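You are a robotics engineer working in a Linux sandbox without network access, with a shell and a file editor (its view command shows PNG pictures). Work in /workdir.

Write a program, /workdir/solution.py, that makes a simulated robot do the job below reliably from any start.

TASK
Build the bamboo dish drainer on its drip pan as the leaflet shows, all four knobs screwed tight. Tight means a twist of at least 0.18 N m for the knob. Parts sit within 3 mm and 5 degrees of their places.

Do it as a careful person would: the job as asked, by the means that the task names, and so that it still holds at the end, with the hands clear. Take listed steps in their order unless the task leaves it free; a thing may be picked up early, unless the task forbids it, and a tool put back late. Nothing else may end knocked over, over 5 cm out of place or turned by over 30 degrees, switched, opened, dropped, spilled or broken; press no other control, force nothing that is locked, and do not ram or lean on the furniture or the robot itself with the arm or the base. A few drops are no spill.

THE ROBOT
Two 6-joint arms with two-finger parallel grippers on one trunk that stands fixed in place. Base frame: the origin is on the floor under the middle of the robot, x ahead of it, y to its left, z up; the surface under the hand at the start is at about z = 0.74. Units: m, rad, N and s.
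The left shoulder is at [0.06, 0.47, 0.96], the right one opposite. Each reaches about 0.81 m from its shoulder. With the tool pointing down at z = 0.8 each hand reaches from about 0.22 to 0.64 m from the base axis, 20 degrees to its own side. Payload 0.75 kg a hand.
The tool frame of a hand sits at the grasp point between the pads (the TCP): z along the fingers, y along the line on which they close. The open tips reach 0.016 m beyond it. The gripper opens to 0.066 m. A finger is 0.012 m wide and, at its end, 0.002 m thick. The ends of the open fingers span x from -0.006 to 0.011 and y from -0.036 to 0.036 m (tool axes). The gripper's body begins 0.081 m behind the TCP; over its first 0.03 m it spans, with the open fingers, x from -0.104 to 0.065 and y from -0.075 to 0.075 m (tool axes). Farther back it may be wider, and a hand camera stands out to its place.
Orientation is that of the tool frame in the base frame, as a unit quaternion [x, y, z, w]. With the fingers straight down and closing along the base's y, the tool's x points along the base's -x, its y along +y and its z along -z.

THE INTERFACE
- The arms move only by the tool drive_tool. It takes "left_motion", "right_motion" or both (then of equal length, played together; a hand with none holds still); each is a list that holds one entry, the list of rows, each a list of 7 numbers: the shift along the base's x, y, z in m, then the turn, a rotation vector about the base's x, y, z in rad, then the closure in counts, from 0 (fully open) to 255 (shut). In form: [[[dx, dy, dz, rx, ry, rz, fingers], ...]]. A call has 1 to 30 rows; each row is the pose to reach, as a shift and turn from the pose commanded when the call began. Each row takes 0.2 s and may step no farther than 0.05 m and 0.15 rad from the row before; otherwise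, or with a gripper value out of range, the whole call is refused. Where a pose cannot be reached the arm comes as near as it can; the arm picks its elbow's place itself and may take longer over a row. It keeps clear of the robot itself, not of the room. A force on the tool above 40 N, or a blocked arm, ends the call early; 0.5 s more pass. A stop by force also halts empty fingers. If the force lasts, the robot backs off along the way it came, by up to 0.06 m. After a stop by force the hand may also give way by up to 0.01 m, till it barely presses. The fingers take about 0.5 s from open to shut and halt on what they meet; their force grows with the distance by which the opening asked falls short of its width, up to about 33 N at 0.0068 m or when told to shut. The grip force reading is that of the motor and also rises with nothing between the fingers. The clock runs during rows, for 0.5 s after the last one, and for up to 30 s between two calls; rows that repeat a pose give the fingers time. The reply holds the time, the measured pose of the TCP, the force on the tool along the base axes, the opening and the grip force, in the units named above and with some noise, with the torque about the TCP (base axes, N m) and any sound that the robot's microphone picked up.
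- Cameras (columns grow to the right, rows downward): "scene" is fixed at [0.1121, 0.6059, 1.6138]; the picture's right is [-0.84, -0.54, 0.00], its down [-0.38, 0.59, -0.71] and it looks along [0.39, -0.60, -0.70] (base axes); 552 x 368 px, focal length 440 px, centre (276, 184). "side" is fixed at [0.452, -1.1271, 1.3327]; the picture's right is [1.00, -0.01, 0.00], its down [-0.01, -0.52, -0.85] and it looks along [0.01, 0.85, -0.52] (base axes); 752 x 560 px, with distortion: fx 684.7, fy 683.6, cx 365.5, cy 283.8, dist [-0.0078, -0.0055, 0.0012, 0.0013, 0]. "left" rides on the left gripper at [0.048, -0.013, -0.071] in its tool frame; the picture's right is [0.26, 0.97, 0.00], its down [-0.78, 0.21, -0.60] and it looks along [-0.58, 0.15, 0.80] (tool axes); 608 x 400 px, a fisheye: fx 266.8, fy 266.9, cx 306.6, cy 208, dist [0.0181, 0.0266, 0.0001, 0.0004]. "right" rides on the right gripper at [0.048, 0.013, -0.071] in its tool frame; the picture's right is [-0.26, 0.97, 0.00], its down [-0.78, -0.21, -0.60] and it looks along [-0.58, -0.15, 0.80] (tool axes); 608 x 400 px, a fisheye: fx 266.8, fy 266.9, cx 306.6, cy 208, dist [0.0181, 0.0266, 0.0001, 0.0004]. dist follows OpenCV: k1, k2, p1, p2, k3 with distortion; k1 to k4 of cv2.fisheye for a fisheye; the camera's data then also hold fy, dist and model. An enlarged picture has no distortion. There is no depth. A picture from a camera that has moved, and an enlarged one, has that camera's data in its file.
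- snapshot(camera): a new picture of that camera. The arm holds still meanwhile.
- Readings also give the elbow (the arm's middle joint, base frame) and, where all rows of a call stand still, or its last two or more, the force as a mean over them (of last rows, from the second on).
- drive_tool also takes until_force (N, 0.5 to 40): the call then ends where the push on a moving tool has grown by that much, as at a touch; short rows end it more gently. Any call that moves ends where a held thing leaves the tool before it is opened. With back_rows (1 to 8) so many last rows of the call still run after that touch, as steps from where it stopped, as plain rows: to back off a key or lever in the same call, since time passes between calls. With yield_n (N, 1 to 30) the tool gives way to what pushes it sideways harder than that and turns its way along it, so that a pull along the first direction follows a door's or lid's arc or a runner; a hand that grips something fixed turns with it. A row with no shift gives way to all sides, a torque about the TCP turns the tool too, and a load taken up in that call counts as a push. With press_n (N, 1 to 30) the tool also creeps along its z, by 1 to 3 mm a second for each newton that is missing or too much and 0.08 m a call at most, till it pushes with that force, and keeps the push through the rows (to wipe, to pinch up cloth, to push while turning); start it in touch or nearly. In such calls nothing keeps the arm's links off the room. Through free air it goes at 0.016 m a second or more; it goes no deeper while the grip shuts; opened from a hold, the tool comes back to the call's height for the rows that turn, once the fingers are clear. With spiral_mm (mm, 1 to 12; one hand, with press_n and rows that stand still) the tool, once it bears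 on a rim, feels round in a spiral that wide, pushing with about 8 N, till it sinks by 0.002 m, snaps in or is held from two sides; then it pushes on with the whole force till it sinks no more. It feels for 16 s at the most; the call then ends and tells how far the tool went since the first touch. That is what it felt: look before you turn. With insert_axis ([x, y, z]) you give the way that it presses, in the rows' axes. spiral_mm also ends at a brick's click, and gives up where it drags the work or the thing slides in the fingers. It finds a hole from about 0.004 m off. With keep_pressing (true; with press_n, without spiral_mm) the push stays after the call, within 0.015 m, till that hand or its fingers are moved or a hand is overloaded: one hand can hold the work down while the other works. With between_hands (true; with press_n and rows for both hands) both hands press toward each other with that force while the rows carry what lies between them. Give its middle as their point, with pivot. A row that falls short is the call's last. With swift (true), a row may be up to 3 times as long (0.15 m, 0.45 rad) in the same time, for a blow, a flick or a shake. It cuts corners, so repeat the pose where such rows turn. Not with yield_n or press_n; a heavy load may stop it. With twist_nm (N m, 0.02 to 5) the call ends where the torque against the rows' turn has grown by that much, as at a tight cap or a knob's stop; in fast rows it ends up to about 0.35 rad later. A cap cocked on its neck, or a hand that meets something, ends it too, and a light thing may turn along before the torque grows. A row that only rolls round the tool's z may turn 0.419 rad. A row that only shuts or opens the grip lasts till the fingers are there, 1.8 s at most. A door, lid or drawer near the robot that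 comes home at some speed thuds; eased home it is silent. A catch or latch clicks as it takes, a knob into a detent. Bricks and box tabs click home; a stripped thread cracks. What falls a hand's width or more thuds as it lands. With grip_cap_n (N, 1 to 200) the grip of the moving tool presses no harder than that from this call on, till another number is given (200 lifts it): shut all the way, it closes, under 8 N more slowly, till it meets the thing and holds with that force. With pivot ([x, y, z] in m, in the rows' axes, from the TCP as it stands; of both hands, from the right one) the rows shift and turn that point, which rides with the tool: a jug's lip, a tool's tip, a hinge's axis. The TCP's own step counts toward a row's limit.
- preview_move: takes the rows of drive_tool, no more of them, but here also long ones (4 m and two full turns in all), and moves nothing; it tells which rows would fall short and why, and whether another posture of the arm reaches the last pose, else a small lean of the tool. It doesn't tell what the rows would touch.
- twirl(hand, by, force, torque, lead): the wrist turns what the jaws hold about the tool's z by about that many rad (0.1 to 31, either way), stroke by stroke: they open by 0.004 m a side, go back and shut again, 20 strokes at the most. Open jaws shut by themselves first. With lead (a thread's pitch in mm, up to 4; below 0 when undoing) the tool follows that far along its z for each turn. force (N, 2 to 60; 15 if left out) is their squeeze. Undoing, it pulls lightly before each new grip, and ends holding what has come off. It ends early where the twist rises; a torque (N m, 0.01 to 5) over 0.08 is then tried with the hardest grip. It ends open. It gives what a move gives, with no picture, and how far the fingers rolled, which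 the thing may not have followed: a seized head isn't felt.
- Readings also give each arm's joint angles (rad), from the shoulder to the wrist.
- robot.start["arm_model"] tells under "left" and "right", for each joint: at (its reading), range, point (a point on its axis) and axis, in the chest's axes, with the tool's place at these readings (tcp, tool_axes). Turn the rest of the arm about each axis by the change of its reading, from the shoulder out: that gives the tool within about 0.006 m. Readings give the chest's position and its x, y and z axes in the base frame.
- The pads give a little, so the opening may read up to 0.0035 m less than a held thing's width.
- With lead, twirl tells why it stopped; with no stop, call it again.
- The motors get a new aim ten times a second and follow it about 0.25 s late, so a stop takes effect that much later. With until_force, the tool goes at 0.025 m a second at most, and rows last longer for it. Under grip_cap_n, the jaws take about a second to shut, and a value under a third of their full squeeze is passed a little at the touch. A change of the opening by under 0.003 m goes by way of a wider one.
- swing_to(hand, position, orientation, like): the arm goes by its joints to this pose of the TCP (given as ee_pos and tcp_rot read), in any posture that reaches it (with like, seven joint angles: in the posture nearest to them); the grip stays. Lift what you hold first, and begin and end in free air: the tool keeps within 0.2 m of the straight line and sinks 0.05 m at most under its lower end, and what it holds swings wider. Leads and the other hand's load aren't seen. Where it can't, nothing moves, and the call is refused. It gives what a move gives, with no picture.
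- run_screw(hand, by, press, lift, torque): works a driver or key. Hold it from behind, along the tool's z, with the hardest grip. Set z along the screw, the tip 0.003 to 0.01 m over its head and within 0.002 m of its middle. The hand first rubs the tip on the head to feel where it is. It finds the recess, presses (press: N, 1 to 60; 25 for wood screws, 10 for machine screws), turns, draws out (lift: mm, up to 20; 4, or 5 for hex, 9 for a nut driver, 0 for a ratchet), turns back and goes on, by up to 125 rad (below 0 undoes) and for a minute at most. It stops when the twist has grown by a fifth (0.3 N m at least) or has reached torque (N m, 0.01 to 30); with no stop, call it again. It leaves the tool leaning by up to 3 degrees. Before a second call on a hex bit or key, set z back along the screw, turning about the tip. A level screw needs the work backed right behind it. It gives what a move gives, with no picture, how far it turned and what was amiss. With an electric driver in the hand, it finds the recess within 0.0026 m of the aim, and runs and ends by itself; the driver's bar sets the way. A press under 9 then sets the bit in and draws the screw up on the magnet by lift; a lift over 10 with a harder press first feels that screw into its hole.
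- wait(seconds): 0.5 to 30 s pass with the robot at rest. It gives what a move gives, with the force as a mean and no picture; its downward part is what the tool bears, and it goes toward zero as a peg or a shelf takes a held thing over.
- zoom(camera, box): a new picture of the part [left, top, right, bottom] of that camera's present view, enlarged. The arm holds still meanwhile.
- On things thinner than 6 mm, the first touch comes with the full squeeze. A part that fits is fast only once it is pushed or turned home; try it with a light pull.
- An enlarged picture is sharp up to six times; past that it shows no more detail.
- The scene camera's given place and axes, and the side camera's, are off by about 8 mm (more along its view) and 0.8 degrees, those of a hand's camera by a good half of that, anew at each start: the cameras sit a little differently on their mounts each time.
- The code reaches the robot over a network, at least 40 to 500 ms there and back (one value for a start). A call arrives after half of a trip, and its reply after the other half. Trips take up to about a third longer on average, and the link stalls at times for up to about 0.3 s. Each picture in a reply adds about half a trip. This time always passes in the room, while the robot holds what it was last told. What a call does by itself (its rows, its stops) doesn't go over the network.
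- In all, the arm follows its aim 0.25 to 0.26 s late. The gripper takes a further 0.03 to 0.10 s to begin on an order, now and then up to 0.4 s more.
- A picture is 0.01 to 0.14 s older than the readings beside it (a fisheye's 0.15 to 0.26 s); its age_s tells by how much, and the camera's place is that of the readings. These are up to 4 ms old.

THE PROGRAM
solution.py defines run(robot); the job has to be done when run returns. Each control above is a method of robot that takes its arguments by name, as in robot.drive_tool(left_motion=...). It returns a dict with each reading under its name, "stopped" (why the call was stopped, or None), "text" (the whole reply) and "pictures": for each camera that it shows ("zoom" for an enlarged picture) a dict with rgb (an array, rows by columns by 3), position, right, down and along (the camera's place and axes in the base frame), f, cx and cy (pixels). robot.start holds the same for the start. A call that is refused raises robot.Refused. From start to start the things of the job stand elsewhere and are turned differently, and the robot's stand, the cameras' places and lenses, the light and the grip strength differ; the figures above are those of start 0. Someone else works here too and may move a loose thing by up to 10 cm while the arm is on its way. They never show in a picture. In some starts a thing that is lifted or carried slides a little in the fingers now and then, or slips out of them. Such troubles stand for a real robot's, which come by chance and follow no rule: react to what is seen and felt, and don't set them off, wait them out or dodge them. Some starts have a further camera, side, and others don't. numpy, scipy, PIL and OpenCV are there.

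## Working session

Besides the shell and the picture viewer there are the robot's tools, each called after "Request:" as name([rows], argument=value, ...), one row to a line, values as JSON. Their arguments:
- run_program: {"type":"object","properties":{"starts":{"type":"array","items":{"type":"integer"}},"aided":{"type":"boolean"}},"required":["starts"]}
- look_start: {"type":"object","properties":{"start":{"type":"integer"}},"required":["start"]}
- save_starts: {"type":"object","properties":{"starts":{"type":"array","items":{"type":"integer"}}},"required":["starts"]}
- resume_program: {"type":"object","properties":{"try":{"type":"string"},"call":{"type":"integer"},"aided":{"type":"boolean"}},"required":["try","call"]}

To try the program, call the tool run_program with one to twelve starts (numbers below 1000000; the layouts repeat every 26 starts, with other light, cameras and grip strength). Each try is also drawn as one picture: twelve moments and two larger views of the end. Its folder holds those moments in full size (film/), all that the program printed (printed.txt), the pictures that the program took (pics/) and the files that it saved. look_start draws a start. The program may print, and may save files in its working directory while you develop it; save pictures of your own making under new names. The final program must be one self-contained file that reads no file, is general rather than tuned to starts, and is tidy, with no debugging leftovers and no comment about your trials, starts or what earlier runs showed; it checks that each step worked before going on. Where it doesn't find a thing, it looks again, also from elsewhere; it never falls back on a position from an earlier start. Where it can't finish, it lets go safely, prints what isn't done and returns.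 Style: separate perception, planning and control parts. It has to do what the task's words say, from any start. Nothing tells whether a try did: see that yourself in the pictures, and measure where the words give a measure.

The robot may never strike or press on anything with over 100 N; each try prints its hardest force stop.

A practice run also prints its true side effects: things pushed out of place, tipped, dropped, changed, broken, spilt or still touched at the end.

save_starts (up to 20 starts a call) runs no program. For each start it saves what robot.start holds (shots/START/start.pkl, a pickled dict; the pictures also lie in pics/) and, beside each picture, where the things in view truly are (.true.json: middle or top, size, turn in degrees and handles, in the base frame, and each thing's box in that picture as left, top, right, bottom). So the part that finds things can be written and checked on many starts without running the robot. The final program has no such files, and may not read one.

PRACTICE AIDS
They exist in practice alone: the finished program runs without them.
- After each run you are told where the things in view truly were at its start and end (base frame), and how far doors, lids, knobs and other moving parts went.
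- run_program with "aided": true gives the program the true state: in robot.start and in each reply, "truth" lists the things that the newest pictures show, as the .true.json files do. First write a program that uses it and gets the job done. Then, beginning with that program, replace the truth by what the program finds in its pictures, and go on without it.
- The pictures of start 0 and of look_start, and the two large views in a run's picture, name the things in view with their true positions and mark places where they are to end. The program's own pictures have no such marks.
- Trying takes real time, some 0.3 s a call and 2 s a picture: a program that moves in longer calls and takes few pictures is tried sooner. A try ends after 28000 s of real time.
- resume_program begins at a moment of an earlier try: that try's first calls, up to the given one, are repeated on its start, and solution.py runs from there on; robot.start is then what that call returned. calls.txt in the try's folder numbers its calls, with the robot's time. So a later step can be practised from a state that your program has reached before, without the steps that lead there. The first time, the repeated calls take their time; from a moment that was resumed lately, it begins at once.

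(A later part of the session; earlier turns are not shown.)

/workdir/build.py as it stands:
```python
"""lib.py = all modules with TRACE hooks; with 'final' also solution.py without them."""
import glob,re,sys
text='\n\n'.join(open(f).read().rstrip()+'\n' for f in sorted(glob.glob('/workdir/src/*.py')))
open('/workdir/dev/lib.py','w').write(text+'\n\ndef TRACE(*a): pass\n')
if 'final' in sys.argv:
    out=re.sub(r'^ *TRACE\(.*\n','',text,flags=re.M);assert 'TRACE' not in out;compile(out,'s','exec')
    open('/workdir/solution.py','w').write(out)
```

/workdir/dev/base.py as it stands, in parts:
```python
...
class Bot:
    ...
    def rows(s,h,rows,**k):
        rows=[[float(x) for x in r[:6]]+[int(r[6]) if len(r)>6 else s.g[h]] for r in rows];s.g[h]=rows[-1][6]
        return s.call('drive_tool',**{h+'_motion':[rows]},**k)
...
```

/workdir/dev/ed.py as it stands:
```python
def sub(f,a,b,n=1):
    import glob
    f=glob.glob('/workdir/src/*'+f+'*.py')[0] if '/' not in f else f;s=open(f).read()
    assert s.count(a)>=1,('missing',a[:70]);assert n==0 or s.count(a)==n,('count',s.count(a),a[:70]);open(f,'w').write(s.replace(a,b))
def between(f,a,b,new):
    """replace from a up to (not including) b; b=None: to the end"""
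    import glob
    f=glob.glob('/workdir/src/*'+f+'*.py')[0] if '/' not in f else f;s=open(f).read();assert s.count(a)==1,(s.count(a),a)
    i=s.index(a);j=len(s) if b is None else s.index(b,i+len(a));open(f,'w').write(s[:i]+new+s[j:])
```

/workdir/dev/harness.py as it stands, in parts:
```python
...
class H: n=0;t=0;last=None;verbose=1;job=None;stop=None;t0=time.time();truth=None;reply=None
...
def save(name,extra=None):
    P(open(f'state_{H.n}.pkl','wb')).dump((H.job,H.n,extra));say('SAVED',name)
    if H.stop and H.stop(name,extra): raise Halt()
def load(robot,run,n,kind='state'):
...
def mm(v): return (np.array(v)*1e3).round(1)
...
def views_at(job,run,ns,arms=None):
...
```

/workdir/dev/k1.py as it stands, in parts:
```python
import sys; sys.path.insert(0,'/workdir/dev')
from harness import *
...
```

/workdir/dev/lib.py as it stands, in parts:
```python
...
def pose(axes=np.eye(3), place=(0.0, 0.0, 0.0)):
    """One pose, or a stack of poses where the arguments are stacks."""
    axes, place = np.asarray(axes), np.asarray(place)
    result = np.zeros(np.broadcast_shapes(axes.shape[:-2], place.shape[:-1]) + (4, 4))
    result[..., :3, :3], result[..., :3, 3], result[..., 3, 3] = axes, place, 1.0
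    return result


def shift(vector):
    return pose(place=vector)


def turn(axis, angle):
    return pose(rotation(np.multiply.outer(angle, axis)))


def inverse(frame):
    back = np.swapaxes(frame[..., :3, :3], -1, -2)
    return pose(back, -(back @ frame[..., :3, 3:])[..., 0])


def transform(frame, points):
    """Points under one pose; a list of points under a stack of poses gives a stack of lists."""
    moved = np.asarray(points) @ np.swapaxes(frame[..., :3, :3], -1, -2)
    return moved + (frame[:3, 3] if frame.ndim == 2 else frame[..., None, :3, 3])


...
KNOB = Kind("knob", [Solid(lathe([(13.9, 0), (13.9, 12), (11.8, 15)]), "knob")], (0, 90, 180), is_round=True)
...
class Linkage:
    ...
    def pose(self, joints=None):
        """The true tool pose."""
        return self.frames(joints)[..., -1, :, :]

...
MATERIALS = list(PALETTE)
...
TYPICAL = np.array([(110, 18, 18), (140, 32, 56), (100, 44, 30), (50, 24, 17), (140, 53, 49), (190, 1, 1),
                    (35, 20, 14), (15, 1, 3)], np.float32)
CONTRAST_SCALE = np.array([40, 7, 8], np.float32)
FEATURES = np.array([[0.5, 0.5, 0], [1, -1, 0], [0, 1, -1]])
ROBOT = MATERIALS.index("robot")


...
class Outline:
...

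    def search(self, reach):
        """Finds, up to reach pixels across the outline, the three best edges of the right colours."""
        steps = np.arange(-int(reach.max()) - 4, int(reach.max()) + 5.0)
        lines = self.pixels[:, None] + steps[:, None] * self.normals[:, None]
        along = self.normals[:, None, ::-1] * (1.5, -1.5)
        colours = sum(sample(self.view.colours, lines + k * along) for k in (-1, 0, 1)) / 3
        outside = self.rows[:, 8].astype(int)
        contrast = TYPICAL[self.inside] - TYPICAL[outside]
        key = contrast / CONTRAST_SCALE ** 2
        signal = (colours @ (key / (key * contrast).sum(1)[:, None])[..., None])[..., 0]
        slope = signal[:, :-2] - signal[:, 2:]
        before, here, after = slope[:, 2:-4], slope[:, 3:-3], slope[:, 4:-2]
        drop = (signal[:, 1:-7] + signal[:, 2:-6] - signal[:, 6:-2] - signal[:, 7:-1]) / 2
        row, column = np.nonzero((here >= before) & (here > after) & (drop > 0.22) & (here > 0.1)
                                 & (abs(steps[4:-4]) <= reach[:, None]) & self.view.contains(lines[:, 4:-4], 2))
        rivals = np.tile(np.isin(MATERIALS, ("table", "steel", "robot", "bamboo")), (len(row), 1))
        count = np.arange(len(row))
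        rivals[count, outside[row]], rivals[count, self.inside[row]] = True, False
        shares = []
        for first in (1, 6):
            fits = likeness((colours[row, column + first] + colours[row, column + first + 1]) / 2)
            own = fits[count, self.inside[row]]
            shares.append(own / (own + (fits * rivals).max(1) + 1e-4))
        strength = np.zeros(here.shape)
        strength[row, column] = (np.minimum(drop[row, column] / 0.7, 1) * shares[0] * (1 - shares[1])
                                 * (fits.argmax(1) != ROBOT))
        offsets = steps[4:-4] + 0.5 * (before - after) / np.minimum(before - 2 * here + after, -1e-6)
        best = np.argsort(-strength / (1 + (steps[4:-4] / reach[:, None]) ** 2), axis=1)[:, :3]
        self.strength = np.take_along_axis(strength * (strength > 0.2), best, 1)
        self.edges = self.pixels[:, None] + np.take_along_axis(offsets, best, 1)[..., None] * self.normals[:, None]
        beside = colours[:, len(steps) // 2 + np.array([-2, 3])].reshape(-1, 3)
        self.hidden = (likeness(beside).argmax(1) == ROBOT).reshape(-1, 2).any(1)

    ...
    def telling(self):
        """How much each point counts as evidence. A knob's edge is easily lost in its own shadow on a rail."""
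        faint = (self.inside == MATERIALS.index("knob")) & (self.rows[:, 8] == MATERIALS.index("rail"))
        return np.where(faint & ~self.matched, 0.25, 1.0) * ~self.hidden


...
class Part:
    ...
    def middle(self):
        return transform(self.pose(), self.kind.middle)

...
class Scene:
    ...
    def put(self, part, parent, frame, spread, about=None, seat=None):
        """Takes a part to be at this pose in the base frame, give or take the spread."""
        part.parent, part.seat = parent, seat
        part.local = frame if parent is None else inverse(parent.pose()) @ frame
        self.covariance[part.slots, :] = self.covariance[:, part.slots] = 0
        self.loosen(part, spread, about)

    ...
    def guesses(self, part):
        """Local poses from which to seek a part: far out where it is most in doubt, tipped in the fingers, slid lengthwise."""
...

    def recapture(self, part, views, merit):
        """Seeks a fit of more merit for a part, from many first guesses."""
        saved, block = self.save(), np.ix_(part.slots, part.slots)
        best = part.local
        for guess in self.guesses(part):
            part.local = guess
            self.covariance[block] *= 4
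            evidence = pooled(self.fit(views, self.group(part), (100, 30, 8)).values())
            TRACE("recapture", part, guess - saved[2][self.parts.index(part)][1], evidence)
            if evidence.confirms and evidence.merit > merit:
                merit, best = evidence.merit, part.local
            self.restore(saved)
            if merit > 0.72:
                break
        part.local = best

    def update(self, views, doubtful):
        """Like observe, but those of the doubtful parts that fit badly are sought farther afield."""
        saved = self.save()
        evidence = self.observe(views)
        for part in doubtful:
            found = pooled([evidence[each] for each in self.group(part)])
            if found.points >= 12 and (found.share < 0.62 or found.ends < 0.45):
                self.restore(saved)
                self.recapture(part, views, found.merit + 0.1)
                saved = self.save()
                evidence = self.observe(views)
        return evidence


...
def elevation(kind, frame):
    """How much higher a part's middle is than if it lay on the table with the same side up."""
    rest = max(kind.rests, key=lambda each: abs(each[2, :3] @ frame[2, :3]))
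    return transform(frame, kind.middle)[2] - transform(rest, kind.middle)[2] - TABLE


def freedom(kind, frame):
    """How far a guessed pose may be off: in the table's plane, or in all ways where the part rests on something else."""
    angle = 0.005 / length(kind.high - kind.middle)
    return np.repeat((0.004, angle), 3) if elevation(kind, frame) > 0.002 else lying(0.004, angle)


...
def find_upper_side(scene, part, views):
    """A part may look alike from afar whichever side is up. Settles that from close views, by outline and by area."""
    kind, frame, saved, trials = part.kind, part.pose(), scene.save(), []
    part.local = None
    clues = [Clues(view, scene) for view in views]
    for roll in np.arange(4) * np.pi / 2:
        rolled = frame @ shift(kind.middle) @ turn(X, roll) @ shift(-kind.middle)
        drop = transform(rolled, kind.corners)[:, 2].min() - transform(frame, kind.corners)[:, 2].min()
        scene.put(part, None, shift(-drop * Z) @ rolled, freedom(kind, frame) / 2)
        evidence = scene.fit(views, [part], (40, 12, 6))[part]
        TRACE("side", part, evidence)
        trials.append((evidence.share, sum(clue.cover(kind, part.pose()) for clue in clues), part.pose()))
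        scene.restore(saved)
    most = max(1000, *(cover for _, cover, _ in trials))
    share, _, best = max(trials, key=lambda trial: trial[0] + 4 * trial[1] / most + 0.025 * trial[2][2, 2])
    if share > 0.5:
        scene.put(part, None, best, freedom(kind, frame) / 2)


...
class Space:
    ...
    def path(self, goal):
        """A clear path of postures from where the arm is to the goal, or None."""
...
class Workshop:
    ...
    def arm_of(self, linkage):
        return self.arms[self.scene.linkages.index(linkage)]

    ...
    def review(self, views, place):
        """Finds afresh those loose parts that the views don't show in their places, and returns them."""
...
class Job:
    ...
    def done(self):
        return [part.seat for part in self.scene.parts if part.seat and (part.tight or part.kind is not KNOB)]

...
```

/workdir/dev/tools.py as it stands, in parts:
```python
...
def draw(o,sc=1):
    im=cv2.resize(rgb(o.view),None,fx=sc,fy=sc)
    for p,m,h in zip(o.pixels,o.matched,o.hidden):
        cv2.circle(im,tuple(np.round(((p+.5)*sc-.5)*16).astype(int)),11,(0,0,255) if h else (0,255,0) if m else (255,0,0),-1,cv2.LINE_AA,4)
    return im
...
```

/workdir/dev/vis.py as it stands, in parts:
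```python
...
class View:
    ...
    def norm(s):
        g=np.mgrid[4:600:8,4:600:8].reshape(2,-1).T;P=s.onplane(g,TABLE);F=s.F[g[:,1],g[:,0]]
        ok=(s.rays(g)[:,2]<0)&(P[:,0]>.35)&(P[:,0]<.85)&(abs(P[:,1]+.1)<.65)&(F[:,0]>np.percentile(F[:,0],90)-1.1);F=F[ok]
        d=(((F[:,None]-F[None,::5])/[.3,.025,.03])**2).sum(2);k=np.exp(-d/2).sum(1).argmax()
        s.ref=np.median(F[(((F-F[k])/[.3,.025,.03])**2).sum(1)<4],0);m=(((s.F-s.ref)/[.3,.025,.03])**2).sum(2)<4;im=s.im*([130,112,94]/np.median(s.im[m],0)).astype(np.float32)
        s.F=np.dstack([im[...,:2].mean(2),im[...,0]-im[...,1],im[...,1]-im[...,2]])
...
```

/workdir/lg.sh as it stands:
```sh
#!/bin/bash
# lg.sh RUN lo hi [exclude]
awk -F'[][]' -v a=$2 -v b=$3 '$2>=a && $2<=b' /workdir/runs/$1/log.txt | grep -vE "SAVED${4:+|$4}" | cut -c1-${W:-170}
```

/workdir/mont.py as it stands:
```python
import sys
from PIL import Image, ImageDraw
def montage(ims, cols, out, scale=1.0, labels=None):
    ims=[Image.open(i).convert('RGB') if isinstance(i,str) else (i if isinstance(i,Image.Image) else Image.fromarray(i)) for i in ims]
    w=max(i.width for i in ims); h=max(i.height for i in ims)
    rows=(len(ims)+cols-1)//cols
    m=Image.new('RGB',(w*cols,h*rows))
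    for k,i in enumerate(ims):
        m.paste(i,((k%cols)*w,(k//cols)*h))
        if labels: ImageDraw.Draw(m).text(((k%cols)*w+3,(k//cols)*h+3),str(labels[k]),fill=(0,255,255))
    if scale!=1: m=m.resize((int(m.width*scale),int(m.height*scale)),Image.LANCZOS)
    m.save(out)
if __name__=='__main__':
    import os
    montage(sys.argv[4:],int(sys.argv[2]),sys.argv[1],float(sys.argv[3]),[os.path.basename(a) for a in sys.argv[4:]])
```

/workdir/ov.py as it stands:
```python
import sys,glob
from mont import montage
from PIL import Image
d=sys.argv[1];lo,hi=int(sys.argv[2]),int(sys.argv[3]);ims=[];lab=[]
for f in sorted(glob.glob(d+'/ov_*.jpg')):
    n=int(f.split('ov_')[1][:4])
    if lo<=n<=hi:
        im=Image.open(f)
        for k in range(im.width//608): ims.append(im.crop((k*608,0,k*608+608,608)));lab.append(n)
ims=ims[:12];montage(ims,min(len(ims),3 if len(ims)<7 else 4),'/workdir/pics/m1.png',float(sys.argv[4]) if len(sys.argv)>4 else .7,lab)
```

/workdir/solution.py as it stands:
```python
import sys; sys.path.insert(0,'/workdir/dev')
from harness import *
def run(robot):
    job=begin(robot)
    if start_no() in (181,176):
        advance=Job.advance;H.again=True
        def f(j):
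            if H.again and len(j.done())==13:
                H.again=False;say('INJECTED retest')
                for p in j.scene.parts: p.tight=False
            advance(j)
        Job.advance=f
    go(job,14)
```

```bash
cd /workdir && cp -r src /tmp/src_041 && cat > dev/k2.py <<'EOF'
import sys; sys.path.insert(0,'/workdir/dev')
from harness import *
import harness; harness.say=lambda *a:None
K,R=MATERIALS.index('knob'),MATERIALS.index('rail');out={}
for d in sorted(glob.glob('/workdir/runs/041_*'))[int(sys.argv[2])::2]:
    run=os.path.basename(d)
    for n in sorted(int(f.split('_')[-1][:-4]) for f in glob.glob(d+'/look_*.pkl')):
        job,(arms,doubt)=load(None,run,n,'look');s=job.scene
        if not 9<=len(job.done())<13: continue
        if not any(p.kind is KNOB for p in doubt) and n%5: continue
        try: V=views_at(job,run,range(n-len(arms)+1,n+1),arms)
        except Exception as x: continue
        e=s.update(V,doubt)
        k=max((p for p in e if p.kind is KNOB),key=lambda p:(p in doubt,e[p].points))
        f=sum(((o.inside==K)&(o.rows[:,8]==R)).sum() for o in H.last)
        if f>20: out[run,n]=(e[k].points,e[k].share,e[k].merit,(inverse(s.pan.pose())@k.pose())[:3,3]*1e3,k.pose()[:3,3]*1e3,'seat' if k.seat else 'lying' if k.parent is None else 'held')
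pickle.dump(out,open('/tmp/k2_%s_%s.pkl'%tuple(sys.argv[1:3]),'wb'))
EOF
(timeout 560 python3 dev/k2.py old 0 & timeout 560 python3 dev/k2.py old 1; wait); ls -la /tmp/k2_*
```

```text
-rw-r--r-- 1 agent agent 30571 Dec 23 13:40 /tmp/k2_old_0.pkl
-rw-r--r-- 1 agent agent 34035 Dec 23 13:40 /tmp/k2_old_1.pkl
```

```bash
cd /workdir && cat > /tmp/e3.py <<'EOF'
import sys; sys.path.insert(0,'/workdir/dev')
from ed import *
sub('d_perc','''CONTRAST_SCALE = np.array([40, 7, 8], np.float32)
''','''CONTRAST_SCALE = np.array([40, 7, 8], np.float32)
# A knob mirrors the bamboo and shades the rail under it, so little but lightness tells knob from rail.
FAINT_CONTRAST = np.array([-35, -3, 0], np.float32)
''')
sub('d_perc','''    def search(self, reach):''','''    def faint(self):
        return (self.inside == MATERIALS.index("knob")) & (self.rows[:, 8] == MATERIALS.index("rail"))

    def search(self, reach):''')
sub('d_perc','''        contrast = TYPICAL[self.inside] - TYPICAL[outside]
''','''        contrast = np.where(self.faint()[:, None], FAINT_CONTRAST, TYPICAL[self.inside] - TYPICAL[outside])
''')
sub('d_perc','''        strength[row, column] = (np.minimum(drop[row, column] / 0.7, 1) * shares[0] * (1 - shares[1])
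                                 * (fits.argmax(1) != ROBOT))
''','''        strength[row, column] = (np.minimum(drop[row, column] / 0.7, 1) * (fits.argmax(1) != ROBOT)
                                 * np.maximum(shares[0] * (1 - shares[1]), 0.6 * self.faint()[row]))
''')
sub('d_perc','''        """How much each point counts as evidence. A knob's edge is easily lost in its own shadow on a rail."""
        faint = (self.inside == MATERIALS.index("knob")) & (self.rows[:, 8] == MATERIALS.index("rail"))
        return np.where(faint & ~self.matched, 0.25, 1.0) * ~self.hidden
''','''        """How much each point counts as evidence; a faint edge is easily missed."""
        return np.where(self.faint() & ~self.matched, 0.25, 1.0) * ~self.hidden
''')
EOF
python3 /tmp/e3.py && python3 build.py && (timeout 560 python3 dev/k2.py new 0 & timeout 560 python3 dev/k2.py new 1; wait); cat > dev/k3.py <<'EOF'
import pickle,numpy as np,sys
L=lambda t:{**pickle.load(open(f'/tmp/k2_{t}_0.pkl','rb')),**pickle.load(open(f'/tmp/k2_{t}_1.pkl','rb'))}
a,b=L('old'),L('new')
for kind in ('seat','lying','held'):
    ks=[k for k in a if k in b and a[k][5]==kind]
    print(kind,len(ks),'old',np.percentile([a[k][1] for k in ks],[5,15,50]).round(2),'new',np.percentile([b[k][1] for k in ks],[5,15,50]).round(2),'dpos',np.percentile([np.linalg.norm(a[k][4]-b[k][4]) for k in ks],[50,90,99]).round(2),'dz',np.median([b[k][3][2]-a[k][3][2] for k in ks]).round(2))
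    for k in ks:
        if b[k][1]<.62 or a[k][1]<.55 or np.linalg.norm(a[k][4]-b[k][4])>1.5: print('   ',k[0][4:],k[1],'%d/%.2f -> %d/%.2f'%(*a[k][:2],*b[k][:2]),(b[k][4]-a[k][4]).round(1))
EOF
python3 dev/k3.py
```

```text
seat 187 old [0.59 0.69 0.81] new [0.69 0.81 0.92] dpos [0.08 0.29 3.17] dz 0.01
    start208 572 274/0.69 -> 345/0.72 [ 0.7  0.1 -1.9]
    start208 732 55/0.75 -> 175/0.95 [ 3.  -0.4  4.2]
    start216 469 158/0.62 -> 238/0.91 [ 1.7 -0.5  2.3]
    start216 571 276/0.49 -> 318/0.62 [-0.1  0.1  0.3]
    start223 521 295/0.55 -> 364/0.79 [-0.4  1.1  1.4]
    start181 751 278/0.53 -> 340/0.67 [ 0.6 -0.8  1.1]
    start210 470 165/0.53 -> 198/0.66 [ 0.  -0.1  0. ]
    start215 516 243/0.42 -> 319/0.65 [-0.5 -0.4  0.1]
    start218 789 72/0.54 -> 94/0.77 [-0.9  1.1 -0.1]
    start222 624 83/0.68 -> 182/0.96 [ 2.3 -0.4  4.2]
lying 43 old [0.45 0.59 0.78] new [0.72 0.82 0.89] dpos [0.17 2.38 5.2 ] dz 0.01
    start176 777 145/0.71 -> 256/0.84 [ 2.1 -0.3  0. ]
    start219 601 182/0.68 -> 233/0.99 [3.  1.2 0. ]
    start219 703 149/0.63 -> 235/0.91 [3.1 1.7 0. ]
    start181 835 121/0.50 -> 253/0.84 [ 0.3 -0.2  0. ]
    start181 846 206/0.90 -> 239/0.72 [0.5 1.  6.3]
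    start181 889 125/0.59 -> 210/0.60 [ 2.  -1.3  1.9]
    start215 676 221/0.44 -> 272/0.94 [-0.  -0.1  0. ]
    start218 690 142/0.54 -> 363/0.82 [0.3 0.1 0. ]
    start218 693 89/0.44 -> 247/0.85 [2.4 0.  0. ]
    start218 856 265/0.44 -> 350/0.64 [ 0.  -0.8 -0.5]
    start222 535 127/0.71 -> 225/0.82 [ 2.2 -0.7  0. ]
    start222 641 112/0.64 -> 257/0.81 [ 2.2 -1.   0. ]
    start224 669 148/0.83 -> 226/0.97 [ 2.3 -0.3  0. ]
held 116 old [0.58 0.65 0.77] new [0.64 0.72 0.83] dpos [0.03 0.2  1.32] dz 0.01
    start208 651 90/0.41 -> 123/0.65 [-0.1  0.  -0.1]
    start216 776 247/0.55 -> 259/0.58 [-0. -0.  0.]
    start219 505 237/0.59 -> 248/0.61 [-0. -0. -0.]
    start181 731 61/0.63 -> 98/0.83 [ -0.5   0.3 -13.3]
    start215 837 225/0.53 -> 229/0.55 [-0. -0. -0.]
    start218 433 105/0.44 -> 127/0.93 [-0.1 -0.   0.2]
    start218 721 211/0.54 -> 273/0.64 [-0.3 -0.4 -0.6]
    start224 833 248/0.58 -> 257/0.60 [-0. -0.  0.]
```

```bash
cd /workdir && cat > dev/k4.py <<'EOF'
import sys; sys.path.insert(0,'/workdir/dev')
from harness import *
import harness
os.chdir('/tmp');ims=[]
for run,n in (('041_start208',732),('041_start222',624),('041_start181',731),('041_start216',469)):
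    job,(arms,doubt)=load(None,run,n,'look');s=job.scene
    e=s.update(views_at(job,run,range(n-len(arms)+1,n+1),arms),doubt)
    k=max((p for p in e if p.kind is KNOB),key=lambda p:(p in doubt,e[p].points));print(run,n,mm(k.local[:3,3]))
    ims+=[draw(o) for o in H.last]
for run,n in (('041_start218',698),('041_start181',840)):
    job,(views,place)=load(None,run,n,'views');s=job.scene
    k,=job.hands.review(views,place);print('found',mm(k.middle()),k.pose()[:3,2].round(2))
    arm=job.hands.arm_of(views[0].linkage)
    find_upper_side(s,k,views_at(job,run,(n+2,n+4),[arm,arm]));print('->',mm(k.middle()),k.pose()[:3,2].round(2))
montage(ims[:8],4,'/tmp/m.jpg');Image.open('/tmp/m.jpg').resize((1200,600)).save('/workdir/pics/m1.png')
EOF
python3 dev/k4.py | grep -v "lead\|recapt"
```

```text
041_start208 732 [-114.6  -84.9  106.3]
041_start222 624 [115.1 -85.5 106.4]
041_start181 731 [ 3.7  0.  19.4]
041_start216 469 [-114.6  -84.9  112. ]
[698]    look pa:127/74 ra:260/93 ra:183/86 fr:92/93 fr:110/97 sl:261/87 sl:179/98 sl:213/88 sl:234/87 sl:194/99 kn:88/100 kn:73/97 kn:47/87
[698]     hunt knob 0.60 82/92 [323.1 14.0 849.9] 112 [-0.7 0.3 -0.6]
[698]     hunt knob 0.57 87/96 [323.4 14.5 851.8] 128 [0.5 0.5 0.7]
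[698]     hunt knob 0.56 87/95 [322.0 15.1 850.9] 1 [-0.7 -0.0 -0.7]
[698]     hunt knob 0.60 85/94 [322.1 14.5 850.4] -36 [-0.6 0.4 -0.7]
[698]     hunt knob 0.60 84/96 [323.7 14.5 851.5] 135 [0.5 0.5 0.7]
[698]     hunt knob 0.59 82/93 [323.7 14.6 851.6] 54 [-0.7 0.4 0.6]
[698]     hunt knob 0.60 60/77 [324.4 14.4 850.2] -56 [0.9 -0.3 -0.2]
[698]     hunt knob 0.60 87/95 [321.7 15.1 851.6] -12 [0.8 -0.2 0.6]
[698]     hunt knob 0.59 60/91 [323.0 14.9 851.1] 87 [0.2 0.9 -0.5]
found [323.6  14.6 852.5] [0.69 0.09 0.72]
[698]     side knob [0.4 0.6 0.6] 339/70
[698]     side knob [0.6 0.7 -0.4] 265/49
[698]     side knob [0.4 -0.7 -0.6] 354/69
[698]     side knob [0.5 -0.6 0.6] 319/56
-> [323.4  14.6 852. ] [0.69 0.35 0.63]
[840]    look pa:187/55 ra:114/97 ra:204/70e42 fr:76/88 fr:79/92 sl:153/96 sl:235/95 sl:205/90 sl:180/90 sl:151/87 kn:71/100 kn:80/97 kn:47/92
[840]     hunt knob 0.42 74/83 [267.0 13.3 853.3] -12 [0.7 -0.0 0.7]
[840]     hunt knob 0.39 82/95 [268.5 12.5 853.3] -154 [0.7 -0.5 0.6]
[840]     hunt knob 0.38 81/90 [268.6 12.1 852.9] -170 [0.8 -0.4 0.4]
[840]     hunt knob 0.41 74/81 [268.1 12.8 852.8] 105 [-0.2 0.8 -0.5]
[840]     hunt knob 0.40 72/95 [266.5 12.1 853.8] -51 [0.5 0.8 0.4]
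[840]     hunt knob 0.39 72/89 [266.4 11.9 854.4] 10 [0.9 0.1 0.4]
[840]     hunt knob 0.39 73/87 [266.5 12.2 853.8] -55 [0.5 0.8 0.4]
[840]     hunt knob 0.39 52/89 [266.4 13.0 852.2] -34 [-1.0 0.1 -0.1]
found [266.6  12.2 853.6] [-0.8  -0.45  0.39]
[840]     side knob [0.5 0.7 0.6] 397/64
[840]     side knob [0.3 0.1 -0.9] 457/81
[840]     side knob [0.5 -0.6 -0.6] 404/65
[840]     side knob [0.4 -0.2 0.9] 457/81
-> [267.3  13.6 853. ] [-0.1   0.38  0.92]
```

View /workdir/pics/m1.png

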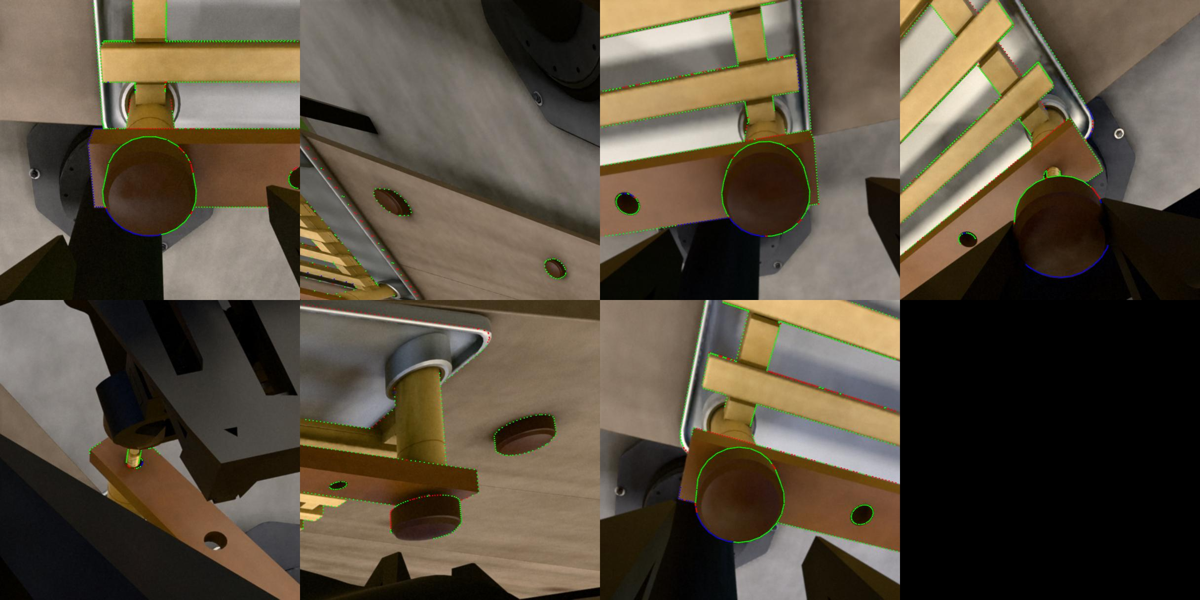

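```bash
cd /workdir && cat > /tmp/e4.py <<'EOF'
import sys; sys.path.insert(0,'/workdir/dev')
from ed import *
sub('d_perc','''    for roll in np.arange(4) * np.pi / 2:
        rolled = frame @ shift(kind.middle) @ turn(X, roll) @ shift(-kind.middle)
        drop = transform(rolled, kind.corners)[:, 2].min() - transform(frame, kind.corners)[:, 2].min()
        scene.put(part, None, shift(-drop * Z) @ rolled, freedom(kind, frame) / 2)
''','''    guesses = [frame] + [shift(transform(frame, kind.middle) - kind.middle)] * (kind is KNOB and elevation(kind, frame) > 0.002)
    for guess, roll in itertools.product(guesses, np.arange(4) * np.pi / 2):
        rolled = guess @ shift(kind.middle) @ turn(X, roll) @ shift(-kind.middle)
        drop = transform(rolled, kind.corners)[:, 2].min() - transform(guess, kind.corners)[:, 2].min()
        scene.put(part, None, shift(-drop * Z) @ rolled, freedom(kind, frame) / 2)
''')
sub('d_perc','''    guesses = [frame] + [shift(transform(frame, kind.middle) - kind.middle)] * (kind is KNOB and elevation(kind, frame) > 0.002)
''','''    guesses = [frame]
    if kind is KNOB and elevation(kind, frame) > 0.002:
        guesses.append(shift(transform(frame, kind.middle) - kind.middle))
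''')
EOF
python3 /tmp/e4.py && python3 build.py && python3 dev/k4.py | grep  "side\|found\|->"; ./lg.sh 041_start181 944 990 "lowered|lead|recapture|stroke|tightened|look" | cut -c1-150 | head -30;  ./lg.sh 041_start213 815 900 "lowered|lead|recapture" | cut -c1-150 | head -50; ./lg.sh 041_start223 790 860 "lowered|lead|recapture" | cut -c1-230 | head -40
```

```text
found [323.6  14.6 852.5] [0.69 0.09 0.72]
[698]     side knob [0.4 0.6 0.6] 339/70
[698]     side knob [0.6 0.7 -0.4] 265/49
[698]     side knob [0.4 -0.7 -0.6] 354/69
[698]     side knob [0.5 -0.6 0.6] 319/56
[698]     side knob [0.0 -0.0 1.0] 358/70
[698]     side knob [0.1 0.9 -0.5] 358/63
[698]     side knob [0.0 0.0 -1.0] 363/70
[698]     side knob [0.0 -0.9 0.5] 336/55
-> [323.4  14.6 852. ] [0.69 0.35 0.63]
found [266.6  12.2 853.6] [-0.8  -0.45  0.39]
[840]     side knob [0.5 0.7 0.6] 397/64
[840]     side knob [0.3 0.1 -0.9] 457/81
[840]     side knob [0.5 -0.6 -0.6] 404/65
[840]     side knob [0.4 -0.2 0.9] 457/81
[840]     side knob [0.0 -0.0 1.0] 479/85
[840]     side knob [-0.0 1.0 0.3] 406/68
[840]     side knob [0.0 0.1 -1.0] 461/85
[840]     side knob [-0.1 -1.0 -0.2] 398/47
-> [267.5  13.  853.5] [-0.01  0.04  1.  ]
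[946] SETBACK some parts are nowhere to be seen
[952]     hunt knob 0.13 58/52 [274.5 -17.4 855.9] 101 [0.9 0.5 -0.0]
[954]     hunt knob 0.19 68/68 [271.0 -19.5 857.5] -14 [0.3 0.9 -0.4]
[954]     hunt knob 0.17 81/83 [272.3 -17.0 858.7] 161 [-0.2 1.0 0.0]
[958]     side knob [-0.2 1.0 0.1] 329/43
[958]     side knob [-0.2 0.1 -1.0] 291/20
[958]     side knob [-0.2 -1.0 0.0] 339/35
[958]     side knob [-0.2 -0.0 1.0] 289/17
[958] OP pick knob (0.27,-0.02,162) L0/45 t 1712 real 2724 cpu 212
[965]    closed 0.0264 0.0278
[966] OP leg knob (0.27,-0.02,163) ('(0.27,-0.01,-45)', False, None) t 1728 real 2741 cpu 212
[973] OP pick knob (0.27,-0.01,-45) R1/0 t 1740 real 2761 cpu 213
[982]    closed 0.027 0.0278
[983] OP leg knob (0.27,-0.01,-45) ('(0.44,-0.15,44)', 0, None) t 1759 real 2778 cpu 213
[987]    sighted: in hand [-0.1 -0.0 -0.9 2.0 6.5 0.1] doubt 0.31 off [0.3 -1.3 33.5]
[816]    look kn:251/89
[821]    look kn:411/79
[821] OP slide drip pan (0.42,-0.13,-179) ('R2/24', '(0.45,0.09,-169)') t 1473 real 2427 cpu 135
[824]    look bl:23/100 ra:130/77 ra:31/82 fr:17/81 sl:52/94 sl:108/100 sl:90/91 sl:87/97 sl:72/81 kn:43/100 pe:18/96
[827]    closed 0.0208 0.022
[828]    behind [-9.7 8.3] [-6.9 -11.6 -1.3] -0.009705 0.021
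[829]    behind [-6.0 4.1] [-2.9 -12.0 -0.6] -0.04197 0.021
[830]    behind [-3.0 1.9] [-0.1 -7.8 1.7] -0.1049 0.0208
[831]    behind [-1.6 1.0] [-0.1 -7.8 0.7] -0.1089 0.0208
[834]     SHORT 0.5591
[837]    look pa:57/67 ra:213/79 ra:235/96 fr:50/94 fr:41/77 sl:47/100 sl:165/95 sl:210/93 sl:136/91 sl:123/94 kn:42/98 kn:23/100 kn:17/93 kn:62/98
[837]    pan off [5.2 -0.5 -0.0 -0.1 -0.1 -41.0] turned [24.2 222.2 0.0 0.0 0.0 177.0]
[837] OP pick knob (0.47,0.29,40) L0/0 t 1504 real 2488 cpu 136
[839]    look kn:353/90
[842]    closed 0.0258 0.0278
[843] OP leg knob (0.47,0.29,40) ('(0.55,0.19,-171)', 0, None) t 1514 real 2500 cpu 136
[847]    look pa:107/89 ra:341/77 fr:188/96 sl:250/98 sl:12/92 sl:142/100 kn:198/82
[847]    sighted: in hand [-2.0 1.3 -4.2 -5.6 -3.0 -3.5] doubt 0.38 off [-4.2 2.3 26.3]
[851]    look pa:100/82 ra:286/82 fr:201/96 sl:243/92 sl:29/97 sl:163/88 kn:211/86
[851]    sighted: in hand [-0.1 0.2 0.3 -7.4 -13.1 -9.4] doubt 0.24 off [0.8 0.3 24.8]
[858]     SHORT 0.5886
[860]    look pa:107/82 ra:291/79 fr:161/90 sl:249/91 sl:25/95 sl:168/96 kn:247/83
[860]    seated knob [0.3 -0.1 6.6] [-5.7 -1.2]
[860] OP screw knob (0.55,0.19,-172) left t 1536 real 2542 cpu 138
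[863]    look pa:77/83 ra:152/83 fr:92/87 sl:171/97 sl:146/94 kn:160/78
[865]    look pa:74/95 ra:141/84 fr:89/94 sl:151/97 sl:150/96 kn:160/79
[867]    stroke False False 0.04043 0.0268 2.886 [0.2 -0.1 6.6] [-0.7 0.7 31.3] [5.4 -2.7 8.0]
[869]    look pa:76/83 ra:150/83 fr:91/94 sl:172/91 sl:147/95 kn:158/78
[873]    stroke False False -0.03314 0.026 2.891 [0.2 -0.2 5.3] [1.5 0.3 29.4] [3.2 -2.8 5.5]
[875]    look pa:76/81 ra:151/83 fr:88/91 sl:98/96 sl:141/93 kn:165/79
[878]    stroke False False -0.005284 0 2.893 [0.3 -0.2 4.5] [3.1 -2.6 37.4] [9.8 -5.9 7.8]
[882]    look pa:146/58 bl:142/97 ra:131/92 fr:68/92 sl:251/99 sl:128/96 kn:185/70 pe:45/41 pe:38/40 pe:32/45 pe:39/62
[882]    seated knob [0.8 -0.2 5.0] [-0.3 0.2]
[882] SETBACK a knob hasn't come tight
[882] OP screw knob (0.55,0.19,-171) left t 1585 real 2625 cpu 139
[885]    look pa:76/83 ra:145/84 fr:89/90 sl:179/91 sl:152/97 kn:160/76
[887]    look pa:74/91 ra:144/79 fr:90/88 sl:143/96 sl:146/97 kn:163/79
[891]    stroke False False 0.05683 0.026 2.889 [0.3 -0.1 4.6] [0.8 0.2 28.0] [7.7 -4.4 5.7]
[893]    look pa:75/85 ra:150/82 fr:90/93 sl:104/98 sl:150/97 kn:155/77
[898]    stroke False False 0.02166 0.026 2.883 [0.4 -0.2 3.9] [-1.4 0.8 18.0] [8.2 -3.9 2.5]
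[900]    look pa:74/81 ra:143/79 fr:92/90 sl:143/96 sl:144/93 kn:163/79
[795]    look pa:162/99 ra:296/87 fr:78/77 sl:31/90 sl:120/99 sl:108/80 kn:217/82
[795]    seated knob [0.0 0.2 6.7] [-3.9 -0.2]
[795] OP screw knob (0.47,0.05,44) left t 1642 real 2608 cpu 121
[798]    look pa:82/96 ra:163/68 fr:35/58 sl:55/95 sl:37/100 sl:87/94 kn:154/84
[800]    look pa:77/98 ra:156/72 fr:23/59 sl:34/100 sl:36/100 sl:73/96 kn:154/81
[805]    stroke False False 0.04056 0.026 2.887 [0.0 -0.0 6.6] [-0.4 0.3 27.0] [2.5 -2.7 6.1]
[807]    look pa:78/100 ra:164/73 fr:32/66 sl:37/98 sl:36/100 sl:84/96 kn:157/85
[810] CALL drive_tool stopped in row 8 (left hand): the torque grew by the amount asked; the commanded pose is now the measured one ['stopped in row 8 (left hand): the to
[810]    stroke True False 0.09126 0.027 -1.99 [0.1 -0.3 5.7] [-1.3 2.8 12.8] [-3.2 3.7 -0.2]
[812]    look pa:73/99 ra:130/77 fr:18/58 sl:42/78 sl:71/96 kn:146/71
[839]    tightened 0.05051 [3.9 2.5 4.5 4.1 3.8 5.8 0.6 4.6 3.2 4.2 5.7 3.3 5.6 4.5 3.6 1.4 -2.1 2.5 -0.1 5.7 3.6 5.9] [26.2 25.8 26.0 26.0 25.8 25.8 25.8 25.8 25.8 25.8 
[839]    stroke False False 0.05888 0.0258 -1.808 [0.0 -0.3 5.6] [-1.7 1.5 25.3] [-6.8 6.7 -0.1]
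[841]    look pa:53/85 ra:155/67 fr:32/68 sl:38/98 sl:36/100 sl:83/91 kn:142/74
[845] CALL drive_tool stopped in row 8 (left hand): the held thing left the tool; the commanded pose is now the measured one ['stopped in row 8 (left hand): the held thin
[845] SETBACK the left arm was stopped: stopped in row 8 (left hand): the held thing left the tool; the commanded pose is now the measured one
[847] OP screw knob (0.46,0.05,44) left t 1734 real 2769 cpu 122
[849]    look pa:82/96 ra:154/67 fr:37/72 sl:41/97 sl:36/100 sl:87/93 kn:151/81
[851]    look pa:78/93 ra:138/76 sl:44/71 sl:75/94 kn:146/77
[855]    stroke False False 0.05256 0.026 2.888 [0.0 -0.1 5.2] [-1.9 0.9 23.7] [-0.3 0.7 -1.7]
[857]    look pa:81/99 ra:153/74 fr:33/69 sl:35/98 sl:36/100 sl:91/95 kn:161/80
[860]    stroke False False 0.01311 0.026 2.892 [0.1 -0.5 4.6] [-1.5 0.3 22.6] [0.0 0.0 -1.1]
```

```bash
cd /workdir && sed -n '/^class Clues/,/^def draped/p' src/d_perception.py; sed -i 's/^    most = max(1000, \*(cover for _, cover, _ in trials))/&\n    print([(round(a,2),round(4*b\/most,2)) for a,b,_ in trials])/' dev/lib.py && python3 dev/k4.py | grep "^\[(" | sed 's/np.float64//g'; python3 build.py
```

```text
class Clues:
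    """For each material, where a view shows more of it (+1) or less of it (-1) than of what is known to be there."""

    STEP = 4

    def __init__(self, view, scene):
        self.view, self.camera = view, view.pose()
        eye, shape = self.camera[:3, 3], tuple(view.size[::-1] // self.STEP)
        self.rays = rays = view.rays((np.indices(shape)[::-1].reshape(2, -1).T + 0.5) * self.STEP - 0.5, self.camera)
        depths, expected = cast(scene.solids() + scene.fixtures + view.robot_solids(), eye, rays)
        fits = likeness(cv2.resize(view.colours, shape[::-1], interpolation=cv2.INTER_AREA).reshape(-1, 3))
        known = np.maximum(fits[np.arange(len(fits)), expected], fits[:, 0])[:, None]
        ground = eye + rays * (TABLE - eye[2]) / np.minimum(rays[:, 2:], -1e-6)
        on_top = ((ground[:, :2] > scene.table[0]) & (ground[:, :2] < scene.table[1] + (0.1, 0))).all(1)
        telling = (on_top | np.isfinite(depths)) & (expected != ROBOT) & (fits.argmax(1) != ROBOT)
        gains = (fits - known) / (fits.max(1, keepdims=True) + 1e-3) * telling[:, None]
        self.gains = np.pad(gains.reshape(shape + (-1,)).astype(np.float32), ((0, 1), (0, 1), (0, 0)))
        self.depths = np.pad(depths.reshape(shape), (0, 1))

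    def support(self, points, materials, blur):
        """The mean gain at points of these materials, for each of a stack of point lists."""
        pixels, depths = self.view.project(points, self.camera)
        cells = np.where(self.view.contains(pixels)[..., None], (pixels + 0.5) // self.STEP, -1).astype(int)
        rows, columns = cells[..., 1], cells[..., 0]
        gains = cv2.GaussianBlur(self.gains, (0, 0), blur)[rows, columns, materials]
        return (gains * (depths < self.depths[rows, columns] + 0.008)).mean(-1)

    def cover(self, kind, frame):
        """The sum of the gains over all that would be seen of a part in this pose."""
        depths, _ = cast([(solid, frame) for solid in kind.solids], self.camera[:3, 3], self.rays)
        return self.gains[:-1, :-1, MATERIALS.index(kind.material)].ravel() @ (depths < self.depths[:-1, :-1].ravel())


def draped(relief, kind, rest, places):
[((0.7), np.float32(4.0)), ((0.49), np.float32(3.69)), ((0.69), np.float32(3.92)), ((0.56), np.float32(3.37)), ((0.7), np.float32(3.91)), ((0.63), np.float32(3.77)), ((0.7), np.float32(3.87)), ((0.55), np.float32(3.55))]
[((0.64), np.float32(3.66)), ((0.81), np.float32(3.9)), ((0.65), np.float32(3.81)), ((0.81), np.float32(3.86)), ((0.85), np.float32(4.0)), ((0.68), np.float32(3.8)), ((0.85), np.float32(3.9)), ((0.47), np.float32(1.75))]
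```

```bash
cd /workdir && python3 ov.py runs/041_start218 711 747 0.42; ./lg.sh 041_start218 799 900 "lowered|lead|recapture|stroke|tightened|hunt" | cut -c1-150 | head -50
```

```text
[799]    look pa:131/99 ra:343/82 fr:102/76 sl:163/93 sl:63/84 sl:120/93 kn:266/29e16
[799]    seated knob [-0.2 0.6 6.0] [-0.4 -0.2]
[799] SETBACK the knob is not where it was
[804]    look pa:129/78 ra:232/72 ra:137/81 fr:135/72e35 fr:27/90 sl:202/94 sl:167/94 sl:149/94 sl:176/87 sl:161/99 kn:20/94 kn:78/86
[806]    look pa:190/78 bl:23/100 ra:233/73 ra:195/82 fr:194/87 fr:41/90 sl:218/93 sl:223/94 sl:186/94 sl:202/86 sl:186/96 kn:21/95 kn:113/90 pe:18/96
[808]    look pa:225/70 bl:24/100 ra:301/75 ra:247/85 fr:228/77 fr:57/93 sl:257/94 sl:282/95 sl:248/96 sl:221/87 sl:252/97 kn:21/95 kn:122/91 kn:16/98
[812]    look pa:160/51 bl:32/100 ra:147/87 ra:134/76e38 fr:117/83 fr:24/94 sl:152/91 sl:102/93 sl:162/100 sl:146/98 sl:130/95 kn:19/100 kn:46/96 pe:2
[816]     side knob [0.9 -0.4 0.3] 297/30
[816]     side knob [0.8 0.1 0.5] 291/31
[816]     side knob [0.8 0.4 -0.3] 301/30
[816]     side knob [0.8 -0.1 -0.5] 285/40
[816] OP screw knob (0.50,-0.13,75) right t 1416 real 2400 cpu 176
[818]    look pa:110/96 ra:183/82 fr:37/71 sl:88/88 sl:55/65 kn:142/10e11
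[821]    look pa:177/62 ra:183/74 ra:12/80 fr:51/72 fr:51/91 sl:143/89 sl:23/100 sl:78/89 sl:42/92 sl:27/100 kn:142/13e19 kn:18/82
[821]    seated knob [0.1 0.4 6.1] [-0.4 -0.1]
[823]    look pa:179/64 ra:185/73 ra:12/73 fr:57/71 fr:51/91 sl:144/89 sl:23/100 sl:81/91 sl:43/90 sl:27/100 kn:146/16e24 kn:18/82
[823]    seated knob [0.1 0.4 6.2] [-0.4 -0.1]
[826]    look pa:127/95 ra:348/80 fr:111/76 sl:158/90 sl:61/90 sl:123/95 kn:281/38e46
[826]    seated knob [-0.0 0.4 6.1] [-0.4 -0.3]
[826] SETBACK a knob has shifted
[826] OP screw knob (0.50,-0.14,24) right t 1432 real 2438 cpu 183
[829]    look pa:128/96 ra:181/82 fr:51/88 sl:80/91 sl:58/93 kn:145/10e11
[832]    look pa:175/69 ra:184/69 ra:12/75 fr:53/83 fr:51/94 sl:145/89 sl:20/100 sl:79/85 sl:43/92 sl:23/100 kn:128/11e15 kn:17/75
[832]    seated knob [0.2 0.1 6.1] [-0.3 -0.1]
[834]    look pa:179/70 ra:186/72 ra:12/68 fr:52/84 fr:54/92 sl:149/89 sl:20/100 sl:80/82 sl:44/91 sl:24/100 kn:146/16e24 kn:17/81
[834]    seated knob [0.2 0.1 6.1] [-0.4 -0.1]
[837]    look pa:134/99 ra:352/82 fr:114/82 sl:168/92 sl:64/76 sl:119/94 kn:276/29e40
[837]    seated knob [0.1 0.3 6.1] [-0.4 -0.2]
[837] SETBACK the knob is not where it was
[842]    look pa:129/78 ra:225/71 ra:119/76 fr:140/72e39 fr:27/87 sl:168/94 sl:165/94 sl:149/97 sl:171/87 sl:157/97 kn:20/95 kn:76/83
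[844]    look pa:189/77 bl:22/100 ra:224/72 ra:173/79 fr:197/87 fr:40/92 sl:184/94 sl:222/94 sl:172/97 sl:199/85 sl:182/95 kn:20/95 kn:111/90 pe:18/65
[846]    look pa:225/67 bl:22/100 ra:291/76 ra:228/81 fr:221/78 fr:55/96 sl:237/94 sl:282/95 sl:237/97 sl:219/85 sl:246/96 kn:20/97 kn:117/89 kn:16/98
[850]    look pa:162/49 bl:34/100 ra:148/91 ra:135/73e36 fr:121/83 fr:23/97 sl:152/91 sl:105/89e48 sl:165/99 sl:147/98 sl:135/93 kn:19/100 kn:45/92 pe
[854]     side knob [-0.1 0.1 -1.0] 326/32
[854]     side knob [-0.3 -0.9 -0.3] 323/33
[854]     side knob [-0.2 -0.2 1.0] 339/25
[854]     side knob [-0.2 0.9 0.4] 327/29
[854] OP pick knob (0.49,-0.13,-24) R0/162 t 1487 real 2522 cpu 200
[856]    look pa:14/100 ra:119/67 fr:31/63 sl:95/92 sl:38/100 kn:265/44e30
[859]    closed 0.0204 0.0278
[860] SETBACK the fingers missed the knob
[865]    look pa:155/66 bl:65/100 ra:234/91 ra:160/87 fr:77/82 fr:61/96 sl:211/81e47 sl:104/98 sl:208/82 sl:123/97 sl:202/94 kn:41/100 kn:38/97 kn:12/
[869]     side knob [0.4 0.9 -0.3] 439/45
[869]     side knob [0.1 -0.1 -1.0] 467/59
[869]     side knob [0.3 -0.9 0.4] 424/28
[869]     side knob [0.1 0.1 1.0] 450/66
[869] OP pick knob (0.43,-0.14,126) R1/0 t 1517 real 2564 cpu 206
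[871]    look pa:30/97 fr:115/74 sl:128/59 sl:114/98 sl:43/98 kn:276/68
[876]    closed 0.0263 0.0278
[877] OP leg knob (0.43,-0.14,125) ('(0.50,-0.13,-20)', 0, None) t 1529 real 2585 cpu 207
```

View /workdir/pics/m1.png

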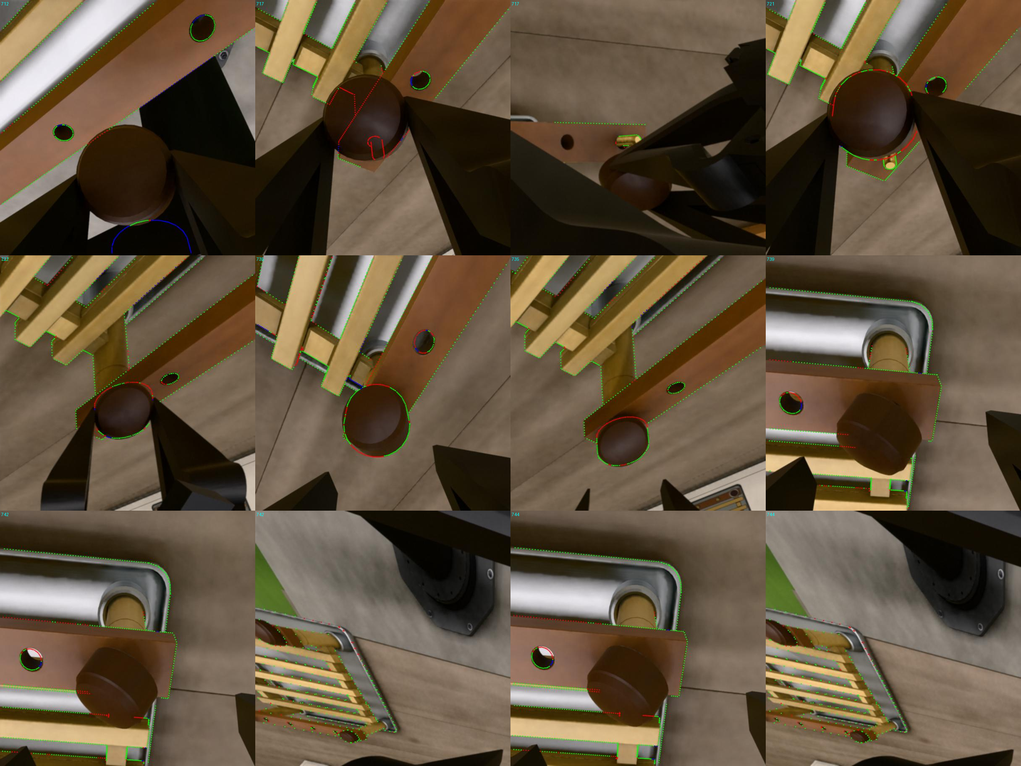

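```bash
cd /workdir && cat > /tmp/e5.py <<'EOF'
import sys; sys.path.insert(0,'/workdir/dev')
from ed import *
sub('d_perc','''    share, _, best = max(trials, key=lambda trial: trial[0] + 4 * trial[1] / most + 0.025 * trial[2][2, 2])
''','''
    def credit(share, cover, found):
        lies_square = abs(found[2, :3]).max() > 0.99
        return share + 4 * cover / most + 0.025 * found[2, 2] + 0.15 * lies_square

    share, _, best = max(trials, key=lambda trial: credit(*trial))
''')
sub('d_perc','''    def recapture(self, part, views, merit):
        """Seeks a fit of more merit for a part, from many first guesses."""
        saved, block = self.save(), np.ix_(part.slots, part.slots)
        best = part.local
''','''    def recapture(self, part, views, found):
        """Seeks a fit for a part with clearly better evidence than was found, from many first guesses."""
        saved, block = self.save(), np.ix_(part.slots, part.slots)
        merit, best = found.merit + 0.1, part.local
''')
sub('d_perc','''            if evidence.confirms and evidence.merit > merit:''','''            if evidence.confirms and evidence.merit > merit and evidence.points > found.points / 4:''')
sub('d_perc','''self.recapture(part, views, found.merit + 0.1)''','''self.recapture(part, views, found)''')
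EOF
python3 /tmp/e5.py && python3 build.py && python3 dev/k4.py | grep  "found\|->"; grep -h -B1 "OP screw" runs/041*/log.txt >/dev/null; python3 - <<'EOF'
import glob,re,numpy as np
v=[]
for f in glob.glob('/workdir/runs/04[1]_*/log.txt')+glob.glob('/workdir/runs/03[23]_*/log.txt'):
    for l in open(f):
        if 'seated knob' in l:
            a=[float(x) for x in re.findall(r'\[([^\]]*)\]',l)[1].split()];v.append((round(np.hypot(*a[:2]),1),f.split('/')[-2],l.split()[0]))
v.sort(reverse=True);print(len(v),[(float(a),b,c) for a,b,c in v[:12]])
EOF
```

```text
found [323.6  14.6 852.5] [0.69 0.09 0.72]
-> [322.7  14.7 853.3] [-0.    0.01  1.  ]
found [266.6  12.2 853.6] [-0.8  -0.45  0.39]
-> [267.5  13.  853.5] [-0.01  0.04  1.  ]
186 [(5.5, '041_start218', '[735]'), (4.2, '041_start218', '[789]'), (2.8, '041_start208', '[732]'), (2.8, '033_start145', '[553]'), (2.3, '041_start222', '[624]'), (2.2, '033_start141', '[692]'), (1.9, '041_start219', '[488]'), (1.8, '041_start216', '[469]'), (1.8, '041_start181', '[751]'), (1.7, '041_start223', '[521]'), (1.6, '041_start216', '[532]'), (1.6, '041_start176', '[617]')]
```

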